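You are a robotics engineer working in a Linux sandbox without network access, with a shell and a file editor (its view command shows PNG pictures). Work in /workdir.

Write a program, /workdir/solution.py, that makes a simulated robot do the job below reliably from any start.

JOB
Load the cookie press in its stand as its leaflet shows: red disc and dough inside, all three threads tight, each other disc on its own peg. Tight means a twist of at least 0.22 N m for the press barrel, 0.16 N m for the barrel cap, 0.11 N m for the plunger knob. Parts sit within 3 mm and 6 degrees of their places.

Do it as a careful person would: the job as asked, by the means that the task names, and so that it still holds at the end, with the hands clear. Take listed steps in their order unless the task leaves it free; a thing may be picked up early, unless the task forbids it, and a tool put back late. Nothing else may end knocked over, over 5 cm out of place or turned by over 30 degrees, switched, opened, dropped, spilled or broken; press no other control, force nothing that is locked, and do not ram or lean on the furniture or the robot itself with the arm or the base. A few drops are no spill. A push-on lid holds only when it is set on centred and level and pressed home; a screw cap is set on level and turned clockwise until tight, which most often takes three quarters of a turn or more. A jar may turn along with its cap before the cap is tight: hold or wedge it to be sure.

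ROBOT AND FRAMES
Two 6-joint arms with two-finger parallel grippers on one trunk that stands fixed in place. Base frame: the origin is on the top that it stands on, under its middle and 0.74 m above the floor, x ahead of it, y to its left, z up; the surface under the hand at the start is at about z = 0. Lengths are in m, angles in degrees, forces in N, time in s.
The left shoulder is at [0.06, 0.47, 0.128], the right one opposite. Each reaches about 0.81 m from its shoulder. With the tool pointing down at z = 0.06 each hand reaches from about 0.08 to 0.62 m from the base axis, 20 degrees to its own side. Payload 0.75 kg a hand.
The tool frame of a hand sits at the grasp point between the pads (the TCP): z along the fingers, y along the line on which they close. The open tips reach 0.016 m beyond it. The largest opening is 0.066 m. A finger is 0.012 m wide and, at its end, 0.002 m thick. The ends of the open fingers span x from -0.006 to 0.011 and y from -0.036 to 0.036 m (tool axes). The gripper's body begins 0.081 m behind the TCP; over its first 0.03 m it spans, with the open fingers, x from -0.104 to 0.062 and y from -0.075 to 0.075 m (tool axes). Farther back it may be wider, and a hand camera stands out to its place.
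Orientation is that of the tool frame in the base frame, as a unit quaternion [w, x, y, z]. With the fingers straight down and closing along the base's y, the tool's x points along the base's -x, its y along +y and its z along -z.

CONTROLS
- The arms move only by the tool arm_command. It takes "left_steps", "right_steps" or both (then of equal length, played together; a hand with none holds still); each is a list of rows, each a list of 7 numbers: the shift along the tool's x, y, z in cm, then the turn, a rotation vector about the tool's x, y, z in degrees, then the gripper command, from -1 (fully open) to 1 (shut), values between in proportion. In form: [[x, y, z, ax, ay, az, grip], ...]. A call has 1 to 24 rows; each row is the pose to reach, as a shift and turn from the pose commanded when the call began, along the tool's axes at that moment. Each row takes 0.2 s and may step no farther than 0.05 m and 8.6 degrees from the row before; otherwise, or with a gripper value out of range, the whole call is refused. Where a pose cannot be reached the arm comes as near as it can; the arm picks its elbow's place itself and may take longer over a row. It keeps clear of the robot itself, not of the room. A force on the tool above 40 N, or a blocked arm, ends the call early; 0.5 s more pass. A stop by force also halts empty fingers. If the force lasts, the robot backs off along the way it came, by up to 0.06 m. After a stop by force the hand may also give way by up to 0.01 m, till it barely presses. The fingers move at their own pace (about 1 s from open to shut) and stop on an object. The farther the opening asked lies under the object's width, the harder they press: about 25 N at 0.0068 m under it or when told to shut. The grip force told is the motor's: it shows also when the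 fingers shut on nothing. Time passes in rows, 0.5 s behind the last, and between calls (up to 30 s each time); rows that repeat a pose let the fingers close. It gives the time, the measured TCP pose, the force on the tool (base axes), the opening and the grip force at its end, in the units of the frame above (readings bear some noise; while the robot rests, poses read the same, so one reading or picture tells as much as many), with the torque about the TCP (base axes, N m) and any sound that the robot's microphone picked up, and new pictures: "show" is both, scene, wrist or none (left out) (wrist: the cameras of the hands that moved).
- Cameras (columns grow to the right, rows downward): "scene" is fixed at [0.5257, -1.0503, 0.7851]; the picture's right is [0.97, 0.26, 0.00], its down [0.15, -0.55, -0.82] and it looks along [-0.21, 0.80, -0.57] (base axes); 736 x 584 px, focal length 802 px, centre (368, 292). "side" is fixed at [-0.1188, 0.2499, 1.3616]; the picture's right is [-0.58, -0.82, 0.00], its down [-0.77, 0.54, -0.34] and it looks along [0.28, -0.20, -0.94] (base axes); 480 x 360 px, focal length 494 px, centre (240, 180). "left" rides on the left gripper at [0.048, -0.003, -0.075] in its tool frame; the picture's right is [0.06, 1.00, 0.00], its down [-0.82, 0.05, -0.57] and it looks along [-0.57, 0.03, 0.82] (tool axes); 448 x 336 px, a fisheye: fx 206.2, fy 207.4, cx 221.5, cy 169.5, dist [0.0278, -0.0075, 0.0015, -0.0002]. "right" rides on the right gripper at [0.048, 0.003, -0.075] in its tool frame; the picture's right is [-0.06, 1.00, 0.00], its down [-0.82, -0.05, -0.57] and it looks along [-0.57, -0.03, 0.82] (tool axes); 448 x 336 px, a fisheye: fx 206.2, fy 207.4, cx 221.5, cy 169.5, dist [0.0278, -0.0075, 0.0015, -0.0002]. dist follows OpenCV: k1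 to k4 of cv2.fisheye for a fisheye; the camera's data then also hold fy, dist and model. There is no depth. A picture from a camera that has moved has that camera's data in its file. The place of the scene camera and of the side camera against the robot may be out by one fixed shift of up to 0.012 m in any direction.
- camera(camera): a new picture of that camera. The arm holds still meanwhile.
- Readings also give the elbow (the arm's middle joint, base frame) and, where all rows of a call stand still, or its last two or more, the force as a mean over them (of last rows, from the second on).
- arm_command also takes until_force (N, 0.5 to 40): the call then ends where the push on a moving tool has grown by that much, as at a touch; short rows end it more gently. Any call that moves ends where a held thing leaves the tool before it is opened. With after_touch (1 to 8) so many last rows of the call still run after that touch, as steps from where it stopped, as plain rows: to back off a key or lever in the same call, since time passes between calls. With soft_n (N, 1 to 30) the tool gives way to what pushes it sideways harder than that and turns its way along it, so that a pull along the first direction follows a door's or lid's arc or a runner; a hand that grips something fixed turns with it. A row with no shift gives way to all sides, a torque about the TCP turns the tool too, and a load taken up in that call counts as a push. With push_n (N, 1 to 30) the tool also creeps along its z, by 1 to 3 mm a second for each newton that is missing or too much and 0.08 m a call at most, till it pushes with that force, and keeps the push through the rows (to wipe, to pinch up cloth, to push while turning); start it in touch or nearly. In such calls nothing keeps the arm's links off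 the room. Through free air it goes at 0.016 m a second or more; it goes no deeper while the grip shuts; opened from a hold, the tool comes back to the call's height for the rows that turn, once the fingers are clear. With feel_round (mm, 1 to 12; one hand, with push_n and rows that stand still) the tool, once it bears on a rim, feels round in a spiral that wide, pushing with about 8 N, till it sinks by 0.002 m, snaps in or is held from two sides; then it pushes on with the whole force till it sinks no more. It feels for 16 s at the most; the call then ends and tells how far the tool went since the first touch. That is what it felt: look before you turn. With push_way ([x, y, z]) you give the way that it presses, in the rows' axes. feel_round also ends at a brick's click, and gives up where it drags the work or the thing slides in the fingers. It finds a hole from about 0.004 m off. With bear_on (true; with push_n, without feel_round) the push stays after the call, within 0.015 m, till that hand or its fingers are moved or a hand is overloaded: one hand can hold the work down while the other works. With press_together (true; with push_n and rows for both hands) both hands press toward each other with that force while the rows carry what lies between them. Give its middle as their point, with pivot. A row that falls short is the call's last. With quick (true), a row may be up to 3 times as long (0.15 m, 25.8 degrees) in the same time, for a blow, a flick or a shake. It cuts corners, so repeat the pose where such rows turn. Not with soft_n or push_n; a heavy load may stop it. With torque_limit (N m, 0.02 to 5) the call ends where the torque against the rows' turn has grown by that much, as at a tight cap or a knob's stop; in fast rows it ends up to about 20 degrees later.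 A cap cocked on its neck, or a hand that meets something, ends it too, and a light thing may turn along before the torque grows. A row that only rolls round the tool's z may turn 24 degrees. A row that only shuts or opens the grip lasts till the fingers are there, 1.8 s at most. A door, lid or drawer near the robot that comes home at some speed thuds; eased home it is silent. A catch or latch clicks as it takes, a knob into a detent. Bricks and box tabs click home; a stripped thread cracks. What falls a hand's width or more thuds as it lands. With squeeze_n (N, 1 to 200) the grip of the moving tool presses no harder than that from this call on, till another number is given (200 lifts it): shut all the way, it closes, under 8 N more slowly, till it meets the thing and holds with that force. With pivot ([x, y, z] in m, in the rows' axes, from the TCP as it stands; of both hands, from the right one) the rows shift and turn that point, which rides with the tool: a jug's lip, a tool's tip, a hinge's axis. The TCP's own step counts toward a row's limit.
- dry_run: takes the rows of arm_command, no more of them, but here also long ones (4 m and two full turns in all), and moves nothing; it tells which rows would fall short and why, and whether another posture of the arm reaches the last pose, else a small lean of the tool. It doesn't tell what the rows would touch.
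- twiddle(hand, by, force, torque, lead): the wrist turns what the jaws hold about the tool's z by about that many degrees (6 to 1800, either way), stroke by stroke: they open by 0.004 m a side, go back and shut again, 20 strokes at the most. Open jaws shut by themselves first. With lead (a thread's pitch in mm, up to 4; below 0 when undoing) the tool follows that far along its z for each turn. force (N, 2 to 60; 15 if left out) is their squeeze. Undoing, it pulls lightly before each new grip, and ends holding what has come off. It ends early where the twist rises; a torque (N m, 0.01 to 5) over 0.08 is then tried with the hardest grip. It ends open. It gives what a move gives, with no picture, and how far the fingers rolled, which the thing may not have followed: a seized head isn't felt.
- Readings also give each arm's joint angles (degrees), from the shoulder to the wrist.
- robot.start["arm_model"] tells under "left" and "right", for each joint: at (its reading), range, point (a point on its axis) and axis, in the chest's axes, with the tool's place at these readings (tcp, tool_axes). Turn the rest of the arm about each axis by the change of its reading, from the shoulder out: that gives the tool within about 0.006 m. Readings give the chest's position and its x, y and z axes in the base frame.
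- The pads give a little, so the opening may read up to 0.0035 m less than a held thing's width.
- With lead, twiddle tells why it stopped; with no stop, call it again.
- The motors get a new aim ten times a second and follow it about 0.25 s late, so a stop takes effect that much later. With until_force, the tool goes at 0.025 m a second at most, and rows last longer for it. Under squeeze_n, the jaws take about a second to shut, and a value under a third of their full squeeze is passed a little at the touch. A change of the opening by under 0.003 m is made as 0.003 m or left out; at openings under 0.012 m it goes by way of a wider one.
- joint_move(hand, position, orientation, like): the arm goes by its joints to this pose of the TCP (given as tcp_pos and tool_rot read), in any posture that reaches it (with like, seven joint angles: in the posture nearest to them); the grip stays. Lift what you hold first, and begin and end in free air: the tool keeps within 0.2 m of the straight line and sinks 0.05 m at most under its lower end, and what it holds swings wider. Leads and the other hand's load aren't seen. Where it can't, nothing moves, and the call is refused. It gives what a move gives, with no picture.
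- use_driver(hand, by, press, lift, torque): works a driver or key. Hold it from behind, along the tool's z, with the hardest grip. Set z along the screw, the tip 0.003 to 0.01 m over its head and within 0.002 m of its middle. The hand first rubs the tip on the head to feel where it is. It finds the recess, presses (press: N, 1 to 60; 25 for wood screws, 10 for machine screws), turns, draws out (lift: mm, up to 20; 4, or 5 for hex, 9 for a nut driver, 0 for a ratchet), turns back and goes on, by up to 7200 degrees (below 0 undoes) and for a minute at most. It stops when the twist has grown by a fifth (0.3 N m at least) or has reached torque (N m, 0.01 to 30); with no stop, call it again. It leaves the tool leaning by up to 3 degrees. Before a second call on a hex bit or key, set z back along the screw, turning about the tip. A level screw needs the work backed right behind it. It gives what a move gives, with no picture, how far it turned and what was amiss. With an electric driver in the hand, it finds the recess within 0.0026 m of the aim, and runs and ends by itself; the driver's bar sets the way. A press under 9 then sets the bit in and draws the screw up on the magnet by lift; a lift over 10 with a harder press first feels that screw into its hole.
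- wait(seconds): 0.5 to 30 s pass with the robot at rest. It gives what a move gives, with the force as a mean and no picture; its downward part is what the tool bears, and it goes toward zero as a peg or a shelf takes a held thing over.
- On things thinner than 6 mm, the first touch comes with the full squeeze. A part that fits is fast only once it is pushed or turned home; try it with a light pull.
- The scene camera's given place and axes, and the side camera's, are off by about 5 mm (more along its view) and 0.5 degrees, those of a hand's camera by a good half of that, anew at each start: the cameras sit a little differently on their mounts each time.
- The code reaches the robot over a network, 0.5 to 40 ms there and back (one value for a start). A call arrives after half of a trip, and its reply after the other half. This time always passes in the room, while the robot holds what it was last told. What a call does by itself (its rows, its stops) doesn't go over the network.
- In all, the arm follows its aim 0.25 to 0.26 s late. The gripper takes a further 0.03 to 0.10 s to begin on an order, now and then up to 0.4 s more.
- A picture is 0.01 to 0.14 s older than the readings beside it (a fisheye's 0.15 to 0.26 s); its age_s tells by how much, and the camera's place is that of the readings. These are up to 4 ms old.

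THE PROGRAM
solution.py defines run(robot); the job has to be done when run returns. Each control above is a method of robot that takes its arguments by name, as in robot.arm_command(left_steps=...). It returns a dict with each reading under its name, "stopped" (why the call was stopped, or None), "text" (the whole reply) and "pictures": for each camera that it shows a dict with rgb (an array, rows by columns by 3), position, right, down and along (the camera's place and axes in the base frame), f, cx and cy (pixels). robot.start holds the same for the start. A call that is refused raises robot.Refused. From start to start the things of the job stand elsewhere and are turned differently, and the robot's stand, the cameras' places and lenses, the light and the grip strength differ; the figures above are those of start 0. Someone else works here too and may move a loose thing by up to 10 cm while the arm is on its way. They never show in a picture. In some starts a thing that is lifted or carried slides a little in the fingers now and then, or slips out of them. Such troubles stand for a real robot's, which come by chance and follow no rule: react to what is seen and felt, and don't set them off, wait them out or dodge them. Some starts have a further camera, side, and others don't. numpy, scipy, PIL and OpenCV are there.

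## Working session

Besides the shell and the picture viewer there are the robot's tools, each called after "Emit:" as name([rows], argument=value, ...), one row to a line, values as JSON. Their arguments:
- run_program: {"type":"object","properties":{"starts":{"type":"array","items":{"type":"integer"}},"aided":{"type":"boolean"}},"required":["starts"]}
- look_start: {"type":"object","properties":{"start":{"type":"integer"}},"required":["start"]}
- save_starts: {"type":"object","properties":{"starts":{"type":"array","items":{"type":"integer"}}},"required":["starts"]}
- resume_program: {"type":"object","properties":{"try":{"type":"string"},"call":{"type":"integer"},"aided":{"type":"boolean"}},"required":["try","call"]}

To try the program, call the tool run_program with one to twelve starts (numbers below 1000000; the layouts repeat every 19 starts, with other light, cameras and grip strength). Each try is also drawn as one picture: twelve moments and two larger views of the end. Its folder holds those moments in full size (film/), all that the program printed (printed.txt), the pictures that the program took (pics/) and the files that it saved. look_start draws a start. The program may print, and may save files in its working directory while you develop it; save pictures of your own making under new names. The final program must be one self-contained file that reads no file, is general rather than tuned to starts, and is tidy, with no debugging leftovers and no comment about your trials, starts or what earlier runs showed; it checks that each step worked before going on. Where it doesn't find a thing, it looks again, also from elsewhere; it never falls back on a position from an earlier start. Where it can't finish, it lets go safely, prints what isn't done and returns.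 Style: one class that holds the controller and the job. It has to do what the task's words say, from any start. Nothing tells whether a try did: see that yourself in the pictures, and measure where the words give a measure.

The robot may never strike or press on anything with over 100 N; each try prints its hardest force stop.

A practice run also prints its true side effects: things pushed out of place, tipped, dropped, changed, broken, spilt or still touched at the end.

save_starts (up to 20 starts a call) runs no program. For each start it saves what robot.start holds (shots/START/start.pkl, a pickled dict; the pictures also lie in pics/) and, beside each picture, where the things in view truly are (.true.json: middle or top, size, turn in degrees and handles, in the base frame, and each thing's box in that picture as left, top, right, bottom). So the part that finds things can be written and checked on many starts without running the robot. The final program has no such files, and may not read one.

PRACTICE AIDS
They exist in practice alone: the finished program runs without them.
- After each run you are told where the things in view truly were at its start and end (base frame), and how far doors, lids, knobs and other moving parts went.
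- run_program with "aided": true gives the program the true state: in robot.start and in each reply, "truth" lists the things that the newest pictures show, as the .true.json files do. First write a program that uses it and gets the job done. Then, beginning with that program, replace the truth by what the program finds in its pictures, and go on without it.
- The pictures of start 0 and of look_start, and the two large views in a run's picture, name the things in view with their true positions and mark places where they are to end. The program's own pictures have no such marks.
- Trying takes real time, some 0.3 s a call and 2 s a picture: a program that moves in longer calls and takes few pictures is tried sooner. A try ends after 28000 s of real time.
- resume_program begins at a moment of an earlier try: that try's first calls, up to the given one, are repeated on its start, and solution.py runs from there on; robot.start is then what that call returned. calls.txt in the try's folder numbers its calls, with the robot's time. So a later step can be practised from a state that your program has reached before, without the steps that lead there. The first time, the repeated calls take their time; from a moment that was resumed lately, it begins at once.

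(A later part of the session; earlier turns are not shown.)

```bash
cd /workdir; cat devbase.py; echo ------; cat x2.py; echo ------; cat e16.py; echo ------; cat e20.py; echo -----; cat t83.py; echo -----; cat t84.py; echo ----; cat t85.py; echo ----; cat lib2.py
```

```text
import pickle, time, traceback, copy, sys
np.set_printoptions(suppress=True, linewidth=200, precision=2)
class Spy:
    """logs calls"""
    def __init__(s, robot):
        s._r=robot; s.start=robot.start; s.Refused=robot.Refused; s.n=0; s.log=[]; s.truth={}
        for t in robot.start.get('truth') or []: s.truth[t['name']]=t
    def __getattr__(s, name):
        f=getattr(s._r,name)
        def g(**k):
            try: o=f(**k)
            except s.Refused as e:
                print('REFUSED',name,e,{a:np.round(b,3).tolist() for a,b in k.items() if a in('position','like')}); raise
            s.n+=1
            for t in o.get('truth') or []: s.truth[t['name']]=t
            s.log.append((s.n,name,k,{a:b for a,b in o.items() if a not in('pictures','truth')}))
            extra=[l for l in o['text'].split('\n') if not l.startswith(('t:','left_','right_','chest','taken')) and 'joints allow' not in l]
            if extra and name!='dry_run': print(f'   [{s.n} {name} t={o.get("t")}]',' | '.join(extra)[:400])
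            return o
        return g
class Dev(CookiePressLoader):
    def __init__(s, robot):
        s.views=[]
        super().__init__(Spy(robot))
    def look(s, arm, *a, **k):
        v=super().look(arm,*a,**k); v.n=s.robot.n; v.held=arm.held; v.grasp=arm.grasp; v.gap=arm.gap
        d=dict(vars(v)); d['arm']=arm.name; d['rgb']=cv2.imencode('.jpg',np.clip(v.rgb,0,255).round().astype(np.uint8),[cv2.IMWRITE_JPEG_QUALITY,94,cv2.IMWRITE_JPEG_SAMPLING_FACTOR,cv2.IMWRITE_JPEG_SAMPLING_FACTOR_444])[1]; d['free']=v.free.astype(np.uint8); d['truth']=dict(s.robot.truth); d['stand']=s.stand; d['places']=dict(s.places); d['t']=s.reply['t']
        s.views.append(d)
        return v
    def dump(s):
        import gzip
        with gzip.open('dev.pkl.gz','wb',compresslevel=1) as f: pickle.dump(dict(views=s.views,log=s.robot.log,start={k:v for k,v in s.robot.start.items() if k!='pictures'},arms=s.arms),f)
    def checkpoint(s,tag):
        d={k:v for k,v in vars(s).items() if k not in('robot','views')}
        for a in s.arms: a.view=None
        pickle.dump((d,s.robot.n,s.robot.truth),open(f'ck_{tag}.pkl','wb')); print(f'== checkpoint {tag} call {s.robot.n} t={s.reply["t"]}')
    @classmethod
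    def restore(cls,robot,path):
        s=cls.__new__(cls); d,n,truth=pickle.load(open(path,'rb')); vars(s).update(d); s.robot=Spy(robot); s.robot.n=n; s.robot.truth=truth; s.views=[]
        return s
    NAMES=dict(stand='press stand',ring='nose ring',barrel='press barrel',dough='chilled dough log',plunger='press plunger',cap='barrel cap',knob='plunger knob',leaflet='press leaflet',red='red disc',blue='blue disc',green='green disc',yellow='yellow disc',saucer='white saucer',drainer='ribbed drainer')
    def true(s,name): return s.robot.truth.get(s.NAMES[name])
    def true_frame(s,name):
        t=s.true(name)
        if t is None: return None
        R=turn_z(t['yaw']*DEG)@turn_y(t['tilt']*DEG) if t['tilt']>45 else turn_z(t['yaw']*DEG)
        return pose(np.array(t['centre'])-R[:,2]*PARTS[name].height/2,R)
    def cheat(s):
        for n in PARTS:
            f=s.true_frame(n)
            if f is not None: s.places[n]=f
        t=s.true('leaflet')
        if t: s.leaflet=on_table(t['centre'][0],t['centre'][1],(t['yaw']+90)*DEG)@on_table(-0.0965,0)
    def tell(s,*names,cam='scene'):
        s.robot.camera(camera=cam)
        for n in names:
            t=s.true(n); print('   truth',n,{k:v for k,v in t.items() if k not in('name','box','size')})
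    def say(s,arm,tag=''):
        r=s.reply; T=s.tool(arm)
        print(f'{tag} [{s.robot.n}] t={r["t"]} tcp {(T[:3,3]*1000).round(1)} z-axis {(T[:2,2]/DEG).round(1)} F {r[arm.name+"_wrist_force"]} M {r[arm.name+"_wrist_torque"]} gap {arm.gap*1000:.1f} gf {r[arm.name+"_gripper_force"]} stop {r["stopped"]}')
------

_fit=fit; FITLOG=[]
def fit(views,shape,frame,doubt,*a,**k):
    r=_fit(views,shape,frame,doubt,*a,**k); FITLOG.append(r); return r
def lastfits(n=2): return ' '.join(f'{r.share:.2f}/{r.visible:.0f}' for r in FITLOG[-n:])
class Job(Dev):
    def rel(s,name):
        t,st=s.true(name),s.true('stand')
        if not t or not st: return None
        F=on_table(*st['centre'][:2],st['yaw']*DEG); p=apply(inverse(F),t['centre'])[:2]-PEGS.get(name,(WELL_X,0))
        return f"{name} {(p*1000).round(1)} z{t['foot_top_z'][0]*1000:.0f} t{t['tilt']} y{t['yaw']:.0f}"
    def report(s,*names):
        s.robot.camera(camera='scene'); print('  TRUTH',' | '.join(str(s.rel(n)) for n in names or s.placed))
    def err(s,name,F):
        t,st=s.true(name),s.true('stand')
        if not t or F is None: return None
        return ((middle(name,F)-t['centre'])*1000).round(1)
    def sight(s,view,name,doubt):
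        r=super().sight(view,name,doubt); s.views[-1]['tag']=name; s.views[-1]['seen']=r
        print(f'   [{s.robot.n}] sight',name,lastfits(),'err',s.err(name,r),'tilt',None if r is None else round(tilt(r)/DEG,1)); return r
    def sight_held(s,arm):
        g=arm.grasp; r=super().sight_held(arm); n=arm.held; s.views[-1]['tag']='held'; s.views[-1]['seen']=s.places[n]; t=s.true(n)
        print(f'   [{s.robot.n}] held',n,lastfits(),'change',((apply(arm.grasp,PARTS[n].grip*UP)-apply(g,PARTS[n].grip*UP))*1000).round(1),round(length(arm.grasp[:3,2]-g[:3,2])/DEG,1),'err',s.err(n,s.places[n]),'foot',round(s.places[n][2,3]*1000,1),'tilt',round(tilt(s.places[n])/DEG,1),t and t['tilt'],'F',s.reply[arm.name+'_wrist_force']); return r
    def track_stand(s,view):
        r=super().track_stand(view); st=s.true('stand')
        print(f'   [{s.robot.n}] stand',r,lastfits(2),'err',((s.stand[:3,3]-[*st['centre'][:2],0])*1000).round(1),round(wrapped(heading(s.stand[:,0])-st['yaw']*DEG)/DEG,1)); return r
    def choose_grasp(s,name,frame,homeward=True):
        p=super().choose_grasp(name,frame,homeward)
        if sys._getframe(1).f_code.co_name=='take': print(' plan',name,round(p.cost,2),*(() if np.isinf(p.cost) else (p.arm.name,'lean',round(np.arctan2(-p.grasp[0,2],-p.grasp[2,2])/DEG))))
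        return p
    def choose_screwing(s,name):
        p=super().choose_screwing(name); print(' plan screw',name,round(p.cost,2),p.arm.name,'lean',round(180-tilt(s.forward(p.arm,p.q))/DEG),'stroke',round(p.stroke/DEG),'holder',(p.hold.q/DEG).round(),'lean',round(180-tilt(p.hold.tool)/DEG)); return p
    def stroke(s,arm,holder,name,tool,angle,winding):
        t=s.turns[name]; r=super().stroke(arm,holder,name,tool,angle,winding); x=s.robot.log[-3][3]; print(f'   [{s.robot.n}] stroke',round((s.turns[name]-t)*360),r,'wind',winding,'Fz',x[arm.name+'_wrist_force'][2],'Mz',x[arm.name+'_wrist_torque'][2],'gf',x[arm.name+'_gripper_force'],x[holder.name+'_gripper_force'],'hold',(s.miss(holder,s.hold)*1e3).round(),end=''); s.report(name,THREADS[name].base); return r
    def wind_up(s,arm,name,*p):
        k=len(s.robot.log); r=super().wind_up(arm,name,*p); L=[x[3] for x in s.robot.log[k:]]
        print('   wind',name,r,'M',[round(100*x[arm.name+'_wrist_torque'][2]) for x in L],'H',[round(-100*x[s.other(arm).name+'_wrist_torque'][2]) for x in L[-5:]],'F',[round(x[arm.name+'_wrist_force'][2]) for x in L[::3]]); return r
    def survey(s,*a):
        r=super().survey(*a); print(' survey missing',r,' '.join(f'{n}:{length(s.err(n,F)):.0f}' for n,F in s.places.items() if s.true(n))); return r
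    def put(c,n):
        super().put(n); c.report(); c.checkpoint(n)
    def screw(c,n):
        super().screw(n); c.report(); c.checkpoint(n+'_tight')
    def sight_rod(s,arm):
        b=s.places['plunger'][:3,3].copy(); r=super().sight_rod(arm); print(f'   [{s.robot.n}] rod',lastfits(1),((r-b)*1e3).round(1),'err',s.err('plunger',s.places['plunger'])); return r
    def stand_has_moved(s,arm):
        r=super().stand_has_moved(arm); print(f'   [{s.robot.n}] moved?',r,lastfits(1),((best_supported(FITLOG[-2:]).pose-s.stand)[:3,3]*1e3).round(1)); return r
    def barrel_has_caught(s,arm):
        r=super().barrel_has_caught(arm); print(f'   [{s.robot.n}] caught?',r,lastfits(3),[float(round((f.pose[2,3]-s.stand[2,3])*1e3,1)) for f in FITLOG[-3:]],s.rel('barrel')); return r
    def shows_seated(s,v,name):
        F=s.places[name]; r=super().shows_seated(v,name); x=''; s.views[-1]['tag']=name; s.views[-1]['seen']=s.places[name]
        if name in('red','dough'): x=s.rel(name)
        else: x=' '.join(f"{f.share:.2f}/{f.visible:.0f}{((f.pose-F)[:3,3]*1e3).round(1)}t{tilt(f.pose)/DEG:.1f}" for f in (max(FITLOG[-4-6*(name=='barrel'):][:2],key=lambda e:e.support),max(FITLOG[-2-6*(name=='barrel'):],key=lambda e:e.support)))
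        print(f'   [{s.robot.n}] seated?',name,r,x); return r
    def search_stand(s,arm):
        print(f'   [{s.robot.n}] search_stand'); super().search_stand(arm); print('   found',lastfits(2))
    def load_press(c):
        if not c.arms[1].calibrated: c.attempt(c.calibrate); c.checkpoint('cal')
        if not c.places: c.attempt(c.survey); c.checkpoint('survey')
        for _ in range(20):
            if c.steps_left(): c.attempt(c.advance)
def drive(c):
    t0=time.time(); out=sys.stdout; sys.stdout=open('log.txt','w',buffering=1)
    try: c.work(); c.report()
    except Exception: traceback.print_exc(file=sys.stdout,chain=False); c.checkpoint('fail')
    sys.stdout.close(); sys.stdout=out; c.dump(); L=open('log.txt').read().split('\n')
    print('\n'.join([l[:150] for l in L if l.startswith(('Trying','Giving','Not done','The cookie','Trace'))][:12]+[l[:400] for l in L[-2:-1]]))
    print('real',round(time.time()-t0),'calls',c.robot.n,'t',c.reply['t'])
------
class Job(Job):
    def tellfoot(s,name,x):
        s.robot.camera(camera='scene'); t,g=s.true(name),s.true('ring')
        if t and g: print('   FOOT',name,x,'true',t['foot_top_z'],'tilt',t['tilt'],'rel',((np.array(t['centre'])-g['centre'])*1e3).round(1),'ring',g['foot_top_z'][0],g['tilt'])
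    def enter(s,arm,*a):
        r=super().enter(arm,*a); s.tellfoot(arm.held,round(r*1e3,1)); return r
    def sight_ring(s,arm):
        r=super().sight_ring(arm); print('   OFFSET',((s.places['red']-s.places['ring'])[:2,3]*1e3).round(1),'foot',round(s.foot('red')*1e3,1),'grasp',(arm.grasp[:3,3]*1e3).round(1),'F',s.reply[arm.name+'_wrist_force']); return r
    def reach_in(s,h):
        s.hold=h.tool; super().reach_in(h); print('   HOLDER miss',(s.miss(h.arm,h.tool)*1e3).round(1))
def run(robot):
    drive(Job(robot))
class Job(Job):
    def advance(s):
        try: super().advance()
        except (Trouble,s.robot.Refused): raise
        except Exception: traceback.print_exc(file=sys.stdout,chain=False); raise
    def review(s):
        super().review(); print('   REVIEW',s.placed)
------
class Job(Job):
    def truth_frame(s,name):
        t=s.true(name); R=turn_z(t['yaw']*DEG)@turn_y(t['tilt']*DEG)
        return pose(np.array(t['centre'])-R[:,2]*PARTS[name].height/2,R)
    def stage(c,name,angle,where,drop):
        part=PARTS[name]; F=c.places[name]; best=None
        for arm,lean in product(c.arms,(75,65) if name=='barrel' else (45,52,35) if angle>40 else (0,20,40)):
            g=grasp_frame(part.grip,lean*DEG); p=c.stance(arm,F,g,c.headroom(name,F)+0.035,[name,'arm'])
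            cost=p.cost+(0 if where is None else 5*length(where[:2]-arm.shoulder[:2]))+(lean==35)
            if np.isfinite(cost) and (best is None or cost<best[0]): best=cost,arm,p.tool
        if best is None: raise Trouble('stage: no pick')
        _,arm,tool=best; low=c.headroom(name,F)
        if c.on_tray(F): c.trays.append(F[:3,3])
        c.park(c.other(arm)); c.set_fingers(arm,OPENING)
        tool=c.close_in(arm,name,tool,low)
        if tool is None or not c.grasp(arm,name,tool,low): raise Trouble('stage: pick failed')
        c.sight_held(arm)
        spots=[where] if where is not None else c.rng.permutation([p for p in c.free_spots(name) if length(p-arm.shoulder)<.55])[:8]
        R=turn_y(angle*DEG); arm.held=None; plan=None
        for more in (0,.02,.04,.06,.08):
            for spot,yaw in product(spots,c.rng.permutation(np.arange(0,360,40))*DEG):
                z=-(hull_points(name)@R.T)[:,2].min()+drop+more
                G=on_table(*spot[:2],yaw,z)@pose(-(R[:,2]*part.height/2)*(1,1,0),R)
                p=c.stance(arm,G,arm.grasp,0.07,[name,'arm'])
                if p.cost<3.5: plan=p; break
            if plan: break
        arm.held=name
        if not plan: raise Trouble('stage: no put')
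        c.travel(arm,c.solve(arm,shifted(plan.tool,0.07*UP))); c.glide(arm,plan.tool,0.01,free=False)
        c.sight_held(arm)
        arm.held=None; c.set_fingers(arm,OPENING); c.lift(arm,0.07); c.robot.wait(seconds=4)
        c.robot.camera(camera='scene'); c.robot.camera(camera=arm.name)
        t=c.true(name); print('STAGED',name,angle,'drop',drop+more,'wanted yaw',round(yaw/DEG),{k:v for k,v in t.items() if k not in('name','box','size')})
        return arm
    def shoot(c,name):
        P=np.array(c.true(name)['centre']); c.places[name]=c.truth_frame(name)
        if P[2]<-0.01: del c.places[name]; return
        arm=min(c.arms,key=lambda a:length(a.shoulder-P)); c.park(c.other(arm))
        for kind,dist,pitches,aside in (('far',(0.3,0.26,0.34),(0,15,30,45,-20),0),('near',(0.17,0.2,0.24),(15,0,30),-75),('near',(0.17,0.2,0.24),(15,0,30),0),('near',(0.17,0.2,0.24),(15,0,30),75),('near',(0.17,0.2,0.24),(-45,-35,-20,0),0)):
            with suppress(Trouble):
                c.overlook(arm,P,dist,pitches,c.bearing(arm,P)+aside*DEG); c.views[-1]['tag']=name; c.views[-1]['kind']=kind
    def scenario(c,k):
        st=lambda x,y: apply(c.stand,(x,y,0)); r=c.rng.uniform
        near=lambda n,d: c.places[n][:3,3]+np.r_[r(-d,d,2),0]
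        return [[('ring',90,None,.003),('cap',140,None,.02),('knob',90,None,.02),('dough',90,None,.01),('plunger',90,None,.02),('barrel',0,None,.003),('blue',10,st(r(-.09,.09),r(-.04,.04)),.08),('green',15,near('green',.025),.06)],
                [('ring',140,None,.02),('cap',90,None,.003),('knob',140,None,.02),('dough',80,near('dough',.01),.03),('plunger',70,None,.04),('yellow',20,st(r(-.09,.09),r(-.04,.04)),.08),('red',25,near('red',.025),.06),('barrel',20,st(WELL_X+r(-.02,.02),r(-.02,.02)),.06)]][k]
    def load_press(c):
        c.attempt(c.calibrate); c.attempt(c.survey); c.checkpoint('survey')
        seed=int(abs(c.robot.start['left_tcp_pos'][0])*1e4); c.rng=np.random.default_rng(seed)
        for name,angle,where,drop in c.scenario(seed%2):
            try: c.stage(name,angle,where,drop); c.shoot(name)
            except Trouble as e:
                print('Trying',name,e)
                with suppress(Trouble): c.withdraw()
        k=len(c.views); keep=dict(c.places); c.survey(); c.places=keep
        for v in c.views[k:]: v['kind']='survey'
        c.withdraw(); c.checkpoint('messy')
def run(robot):
    drive(Job(robot))
-----
from t81 import *
import time
def merit_of(views,name,shape,guess):
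    centre=middle(name,guess)
    rim = circle(0.028, min(centre[2], 0.015), None, centre=centre[:2], count=12).points
    showing = [view for view in views if sample(view.free, project(view, rim)[None]).mean() > 0.8]
    return [fit([view], shape, guess, AFAR, (4, 2.5, 2.5), pose(centre)) for view in sorted(showing, key=lambda view: length(view.pose[:3, 3] - centre))[:3]]
def cands(s,views,name,bounds):
    across, up = np.meshgrid(np.linspace(-1, 1, 9), np.linspace(0, 1, 7))
    sh = np.stack([up * LEAFLET_DEPTH, across * LEAFLET_HALF_WIDTH, up * LEAFLET_HEIGHT], axis=-1).reshape(-1, 3)
    views=[hide(v,apply(s.leaflet,sh)) for v in views]; out=[]
    for rest,yaws in resting_poses(name,True):
        shape=fallen_shape(name) if is_tipped(name,rest) else part_shape(name)
        for score,g in likely_poses(views,shape,rest,yaws,bounds,count=4):
            fits=merit_of(views,name,shape,g)
            if fits:
                sc=length(np.std([e.pose[:3,3] for e in fits],axis=0)); out.append((np.mean([e.share for e in fits])+.3*score-15*sc,score,best_supported(fits).pose))
    return sorted(out,key=lambda e:-e[0])
def cases():
    for st in (1,5,7,16,0,3,8,15):
        V=load(87,st)['views']; s=state(f'runs/087_start{st}/ck_messy.pkl')
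        for n in dict.fromkeys(v.tag for v in V if getattr(v,'kind','')=='far'):
            if st==7 and n not in('ring','cap') or (st,n)==(15,'dough'): continue
            far=[v for v in V if getattr(v,'kind','')=='far' and v.tag==n]; near=[v for v in V if getattr(v,'kind','')=='near' and v.tag==n]
            yield st,s,n,far,near,[v for v in V if getattr(v,'kind','')=='survey'],near[-1].truth[NAMES[n]]
if __name__=='__main__':
  for st,s,n,far,near,sv,t in cases():
    P=np.array((far[0] if sys.argv[1]=='far' else sv[-1]).truth[NAMES[n]]['centre']); t0=time.time()
    if len(sys.argv)>2 and n not in sys.argv[2:]: continue
    C=cands(s,far,n,P[:2]+[[-.16],[.16]]) if sys.argv[1]=='far' else cands(s,sv,n,TABLE)
    ok=[c for c in C if length((middle(n,c[2])-P)[:2])<.025]; bad=[c for c in C if length((middle(n,c[2])-P)[:2])>.04]
    f=lambda c:f"{c[0]:.2f}/{c[1]:.2f} t{tilt(c[2])/DEG:.0f} {((middle(n,c[2])-P)*1e3).round()}"
    print(st,n,'t',t['tilt'],'| ok',ok and f(ok[0]),'| bad',bad and f(bad[0]),f'{time.time()-t0:.0f}s','' if ok and (not bad or ok[0][0]>bad[0][0]) else '<<<<',flush=True)
-----
from t83 import *
def drawfit(v,n,F,half=60,scale=2.2,label=None):
    sh=fallen_shape(n); pts=np.vstack([c.points for c in sh(apply(inverse(F),v.pose[:3,3]))]+[np.zeros((0,3))])
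    return crop(v,middle(n,F),half,scale,[(apply(F,pts),(0,255,0))],label)
def inspect(views,name,centre):
    shape=fallen_shape(name); out=[]
    for rest,yaws in resting_poses(name,True):
        for score,g in likely_poses(views,shape,rest,yaws,centre[:2]+[[-.03],[.03]],count=1):
          for G in (g,g@pose(PARTS[name].height*UP,turn_y(np.pi)))[:1+(name in('ring','cap') and len(yaws)>1)]:
            j=fit(views,shape,G,FALLEN,(12,8,5,3,3),pose(middle(name,G)))
            fs=[fit([v],shape,j.pose,(.0015,)*3+(.01,)*3,(3,2.5),pose(middle(name,G))) for v in views]
            out.append((sum(f.support for f in fs)/max(sum(f.visible for f in fs),1),score,j,fs))
    return sorted(out,key=lambda e:-e[0])
if __name__=='__main__':
  ims=[]
  for st,s,n,far,near,sv,t in cases():
    if len(sys.argv)>1 and n not in sys.argv[1:]: continue
    P=np.array(near[1].truth[NAMES[n]]['centre']); t0=time.time(); R=inspect(near[:3],n,P+(.008,-.006,0)); b=R[0]
    other=[r for r in R if r[2].pose[:3,2]@b[2].pose[:3,2]<.8]
    moved=length(np.array(near[0].truth[NAMES[n]]['centre'])-near[2].truth[NAMES[n]]['centre'])
    print(st,n,'t',t['tilt'],f"| {b[0]:.2f} joint {b[2].share:.2f} t{tilt(b[2].pose)/DEG:.0f}",((middle(n,b[2].pose)-P)*1e3).round(),'| other',other and f"{other[0][0]:.2f} t{tilt(other[0][2].pose)/DEG:.0f}",f'{time.time()-t0:.1f}s moved {moved*1e3:.0f}',flush=True)
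    if n in('ring','plunger','cap','barrel'): ims+=[drawfit(v,n,f.pose,60,1.8,f'{st} {f.share:.2f}') for v,f in zip(near,b[3])]
  sheet(ims[:30],6)
----
from t84 import *
import collections
R=collections.defaultdict(list)
for st,s,n,far,near,sv,t in cases():
    if st not in (1,16,0,8): continue
    P=np.array(near[1].truth[NAMES[n]]['centre'])
    for m in ('ring','red','barrel','dough','plunger','cap','knob','yellow'):
        if m!=n and length(P-near[1].truth[NAMES[m]]['centre'])>.06: r=inspect(near[:3],m,P)[0]; R[m].append((round(float(r[0]),2),n,round(sum(f.visible for f in r[3]))))
for m in R: print(m,sorted(R[m])[::-1][:5])
----
import gzip,pickle,sys,glob,numpy as np,cv2
from core import *
np.set_printoptions(suppress=True, linewidth=200, precision=2)
def rundir(n): return glob.glob(f'runs/{int(n):03d}_*')[0]
def loadrun(n):
    d=pickle.load(gzip.open(rundir(n)+'/dev.pkl.gz'))
    V=[]
    for v in d['views']:
        v=SimpleNamespace(**v); v.rgb=(cv2.imdecode(v.rgb,1) if v.rgb.ndim<3 else v.rgb).astype(np.float32); v.free=v.free.astype(np.float32); V.append(v)
    d['views']=V; return d
def sheet(ims,cols,out='v/a.png'):
    h=max(i.shape[0] for i in ims);w=max(i.shape[1] for i in ims); W=np.zeros((h*((len(ims)+cols-1)//cols),w*cols,3),np.uint8)
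    for k,im in enumerate(ims): W[k//cols*h:k//cols*h+im.shape[0],k%cols*w:k%cols*w+im.shape[1]]=np.clip(im,0,255)
    cv2.imwrite(out,W[:,:,::-1])
def crop(v,P,half=60,scale=4,draw=None,label=None,gain=1):
    """zoomed crop round point P, upright; draw: list of (points,colour)"""
    c=project(v,np.array(P,float)); M=np.array([[-scale,0,scale*(c[0]+half)],[0,-scale,scale*(c[1]+half)]],float)
    im=cv2.warpAffine(np.clip(v.rgb*gain,0,255).astype(np.uint8),M,(int(2*half*scale),)*2,flags=cv2.INTER_CUBIC)
    for pts,col in draw or []:
        if len(pts):
            for p in project(v,np.array(pts))@M[:,:2].T+M[:,2]: cv2.circle(im,(int(p[0]*16),int(p[1]*16)),14,col,-1,cv2.LINE_AA,4)
    if label: cv2.putText(im,str(label),(3,14),0,.5,(255,255,0),1,cv2.LINE_AA)
    return im
def load(run,start):
    d=pickle.load(gzip.open(f'runs/{int(run):03d}_start{start}/dev.pkl.gz')); V=[]
    for v in d['views']:
        v=SimpleNamespace(**v); v.rgb=(cv2.imdecode(v.rgb,1) if v.rgb.ndim<3 else v.rgb).astype(np.float32); v.free=v.free.astype(np.float32); V.append(v)
    d['views']=V; return d
NAMES=dict(stand='press stand',ring='nose ring',barrel='press barrel',dough='chilled dough log',plunger='press plunger',cap='barrel cap',knob='plunger knob',leaflet='press leaflet',red='red disc',blue='blue disc',green='green disc',yellow='yellow disc',saucer='white saucer',drainer='ribbed drainer')
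```

```bash
cd /workdir; cat t81.py; cat t58.py; cat t59.py; nproc; ls runs | tail -12
```

```text
from lib2 import *
def state(path):
    s=CookiePressLoader.__new__(CookiePressLoader); d,n,truth=pickle.load(open(path,'rb')); vars(s).update(d); return s
if __name__=='__main__':
  for st in (114,113,115,121):
    s=state(f'runs/085_start{st}/ck_red.pkl'); print(st)
    for arm in s.arms:
      for lean in (75,65):
        g=grasp_frame(.065,lean*DEG); b=s.home_stance(arm,'barrel',g,['arm'])
        print(arm.name,lean,round(b.cost,2),None if np.isinf(b.cost) else (b.q/DEG).round())
        if st==114 and arm.name=='left' and lean==75:
          for spin in np.arange(0,360,15):
            T=s.home('barrel',.036)@on_table(0,0,spin*DEG)@inverse(g); q=[s.solve(arm,shifted(T,z*UP)) for z in (0,.031)]
            if all(x is not None for x in q): print('   ',spin,(q[0]/DEG).round(),(q[1]/DEG).round(),s.clearance(arm,q,['barrel','arm',*s.placed],OPENING,True).round(3))
# kinematic-only rehearsal of the whole job
from lib2 import *
import t22, time, core
class Sim(CookiePressLoader):
    def setq(s,arm,q):
        arm.read=np.array(q)-arm.offsets; arm.aim=arm.read
        if arm.held: s.places[arm.held]=s.tool(arm)@arm.grasp
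    def follow(s,arm,path,free=True,**o):
        if len(path): s.setq(arm,path[-1])
    def swing(s,arm,q,splits=2):
        if q is None: raise Trouble('swing out of reach')
        s.setq(arm,q)
    def press(s,arm,d): pass
    def set_fingers(s,arm,gap,squeeze=200):
        if gap>0: arm.gap=gap; return
        f=sys._getframe(1).f_locals; n=f['name']
        if f.get('holder') is arm: n=THREADS[n].base
        arm.gap=PARTS[n].width-0.001
    def look(s,arm): arm.view=SimpleNamespace(arm=arm); return arm.view
    def without(s,v,n): return v
    def sight(s,v,n,d): return s.places[n].copy()
    def sight_held(s,arm): pass
    def sight_rod(s,arm): return s.places['plunger'][:3,3].copy()
    def stand_has_moved(s,arm): return False
    def track_stand(s,v): return True
    def shows_seated(s,v,n): return True
    def knob_has_caught(s,arm): return True
    def wind_up(s,arm,name,path,p): s.follow(arm,path[:5]); return True
    def barrel_has_caught(s,arm):
        w=s.other(arm); s.view_stand(w,np.array([WELL_X,0,0.06]),(30,15,45,0)); s.park(w)
        return s.barrel_end_known or s.rng.random()<0.5
    def search(s,arm,name): pass
def make(i,seed):
    c=t22.make(i); c.__class__=Sim; c.rng=rng=np.random.default_rng(seed*100+i)
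    if seed:
        for _ in range(200):
            d=rng.uniform(-.1,.1,2)
            if length(d)>.1: continue
            F=shifted(c.stand,np.r_[d,0])
            ok=all(length(np.maximum(np.abs(apply(inverse(F),middle(n,P))[:2])-STAND_HALF,0))>c.extent(n)+(.03 if c.on_tray(P) else .012) for n,P in c.places.items())
            corners=apply(F,[(a*.115,b*.065,0) for a in(-1,1) for b in(-1,1)])
            if ok and apply(inverse(c.leaflet),corners)[:,0].max()<-.01 and length(np.maximum(np.abs(apply(inverse(F),np.zeros(3))[:2])-STAND_HALF,0))>.07: c.stand=F; break
    discs=[F[:2,3] for n,F in c.places.items() if n!='dough' and c.on_tray(F)]
    if len(discs)>1: c.rails=np.linalg.svd(discs-np.mean(discs,axis=0))[2][0]
    return c
def go(i,seed):
    c=make(i,seed); t0=time.time(); msgs=[]
    for a in c.arms: a.calibrated=True
    while c.steps_left():
        st=c.steps_left()[0]
        for k in range(4):
            try: k and c.withdraw(); c.advance(); break
            except Trouble as e:
                if 'other end' not in str(e):
                    import traceback; tb=traceback.extract_tb(e.__traceback__); msgs.append(f'{st[0]} {st[1]}: {e} @'+'>'.join(f.name for f in tb[2:]))
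        else: msgs.append('GAVE UP'); break
    print(i,seed,'well',c.home('ring',0)[:2,3].round(2),f'{time.time()-t0:.0f}s',*(f'\n     {m} x{msgs.count(m)}' for m in dict.fromkeys(msgs)),flush=True); return c
if __name__=='__main__':
    for seed in eval(sys.argv[2]):
        for i in eval(sys.argv[1]): go(i,seed)
from t58 import *
from t57 import why
def trav(s,arm,goal,margin=0.025):
    try: CookiePressLoader.travel(s,arm,goal,margin)
    except Trouble as e:
        if goal is not None and not getattr(s,'shown',0)>1:
            s.shown=getattr(s,'shown',0)+1
            print(' ',e,'held',arm.held,'from',sys._getframe(1).f_code.co_name)
            for q in (s.joints(arm),goal):
                print('   ',(q/DEG).round(),s.forward(arm,q)[:3,3].round(3),[why(s,arm,s.raised(arm,q,z)) for z in(0,.025,.05,.075,.1,.15)])
            o=s.other(arm); print('    other',(s.joints(o)/DEG).round(),s.tool(o)[:3,3].round(3))
        raise
Sim.travel=trav
if __name__=='__main__':
  for seed in eval(sys.argv[2]):
    for i in eval(sys.argv[1]): go(i,seed)
2
085_start114
085_start115
085_start121
086_start115
087_start0
087_start1
087_start15
087_start16
087_start3
087_start5
087_start7
087_start8
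```

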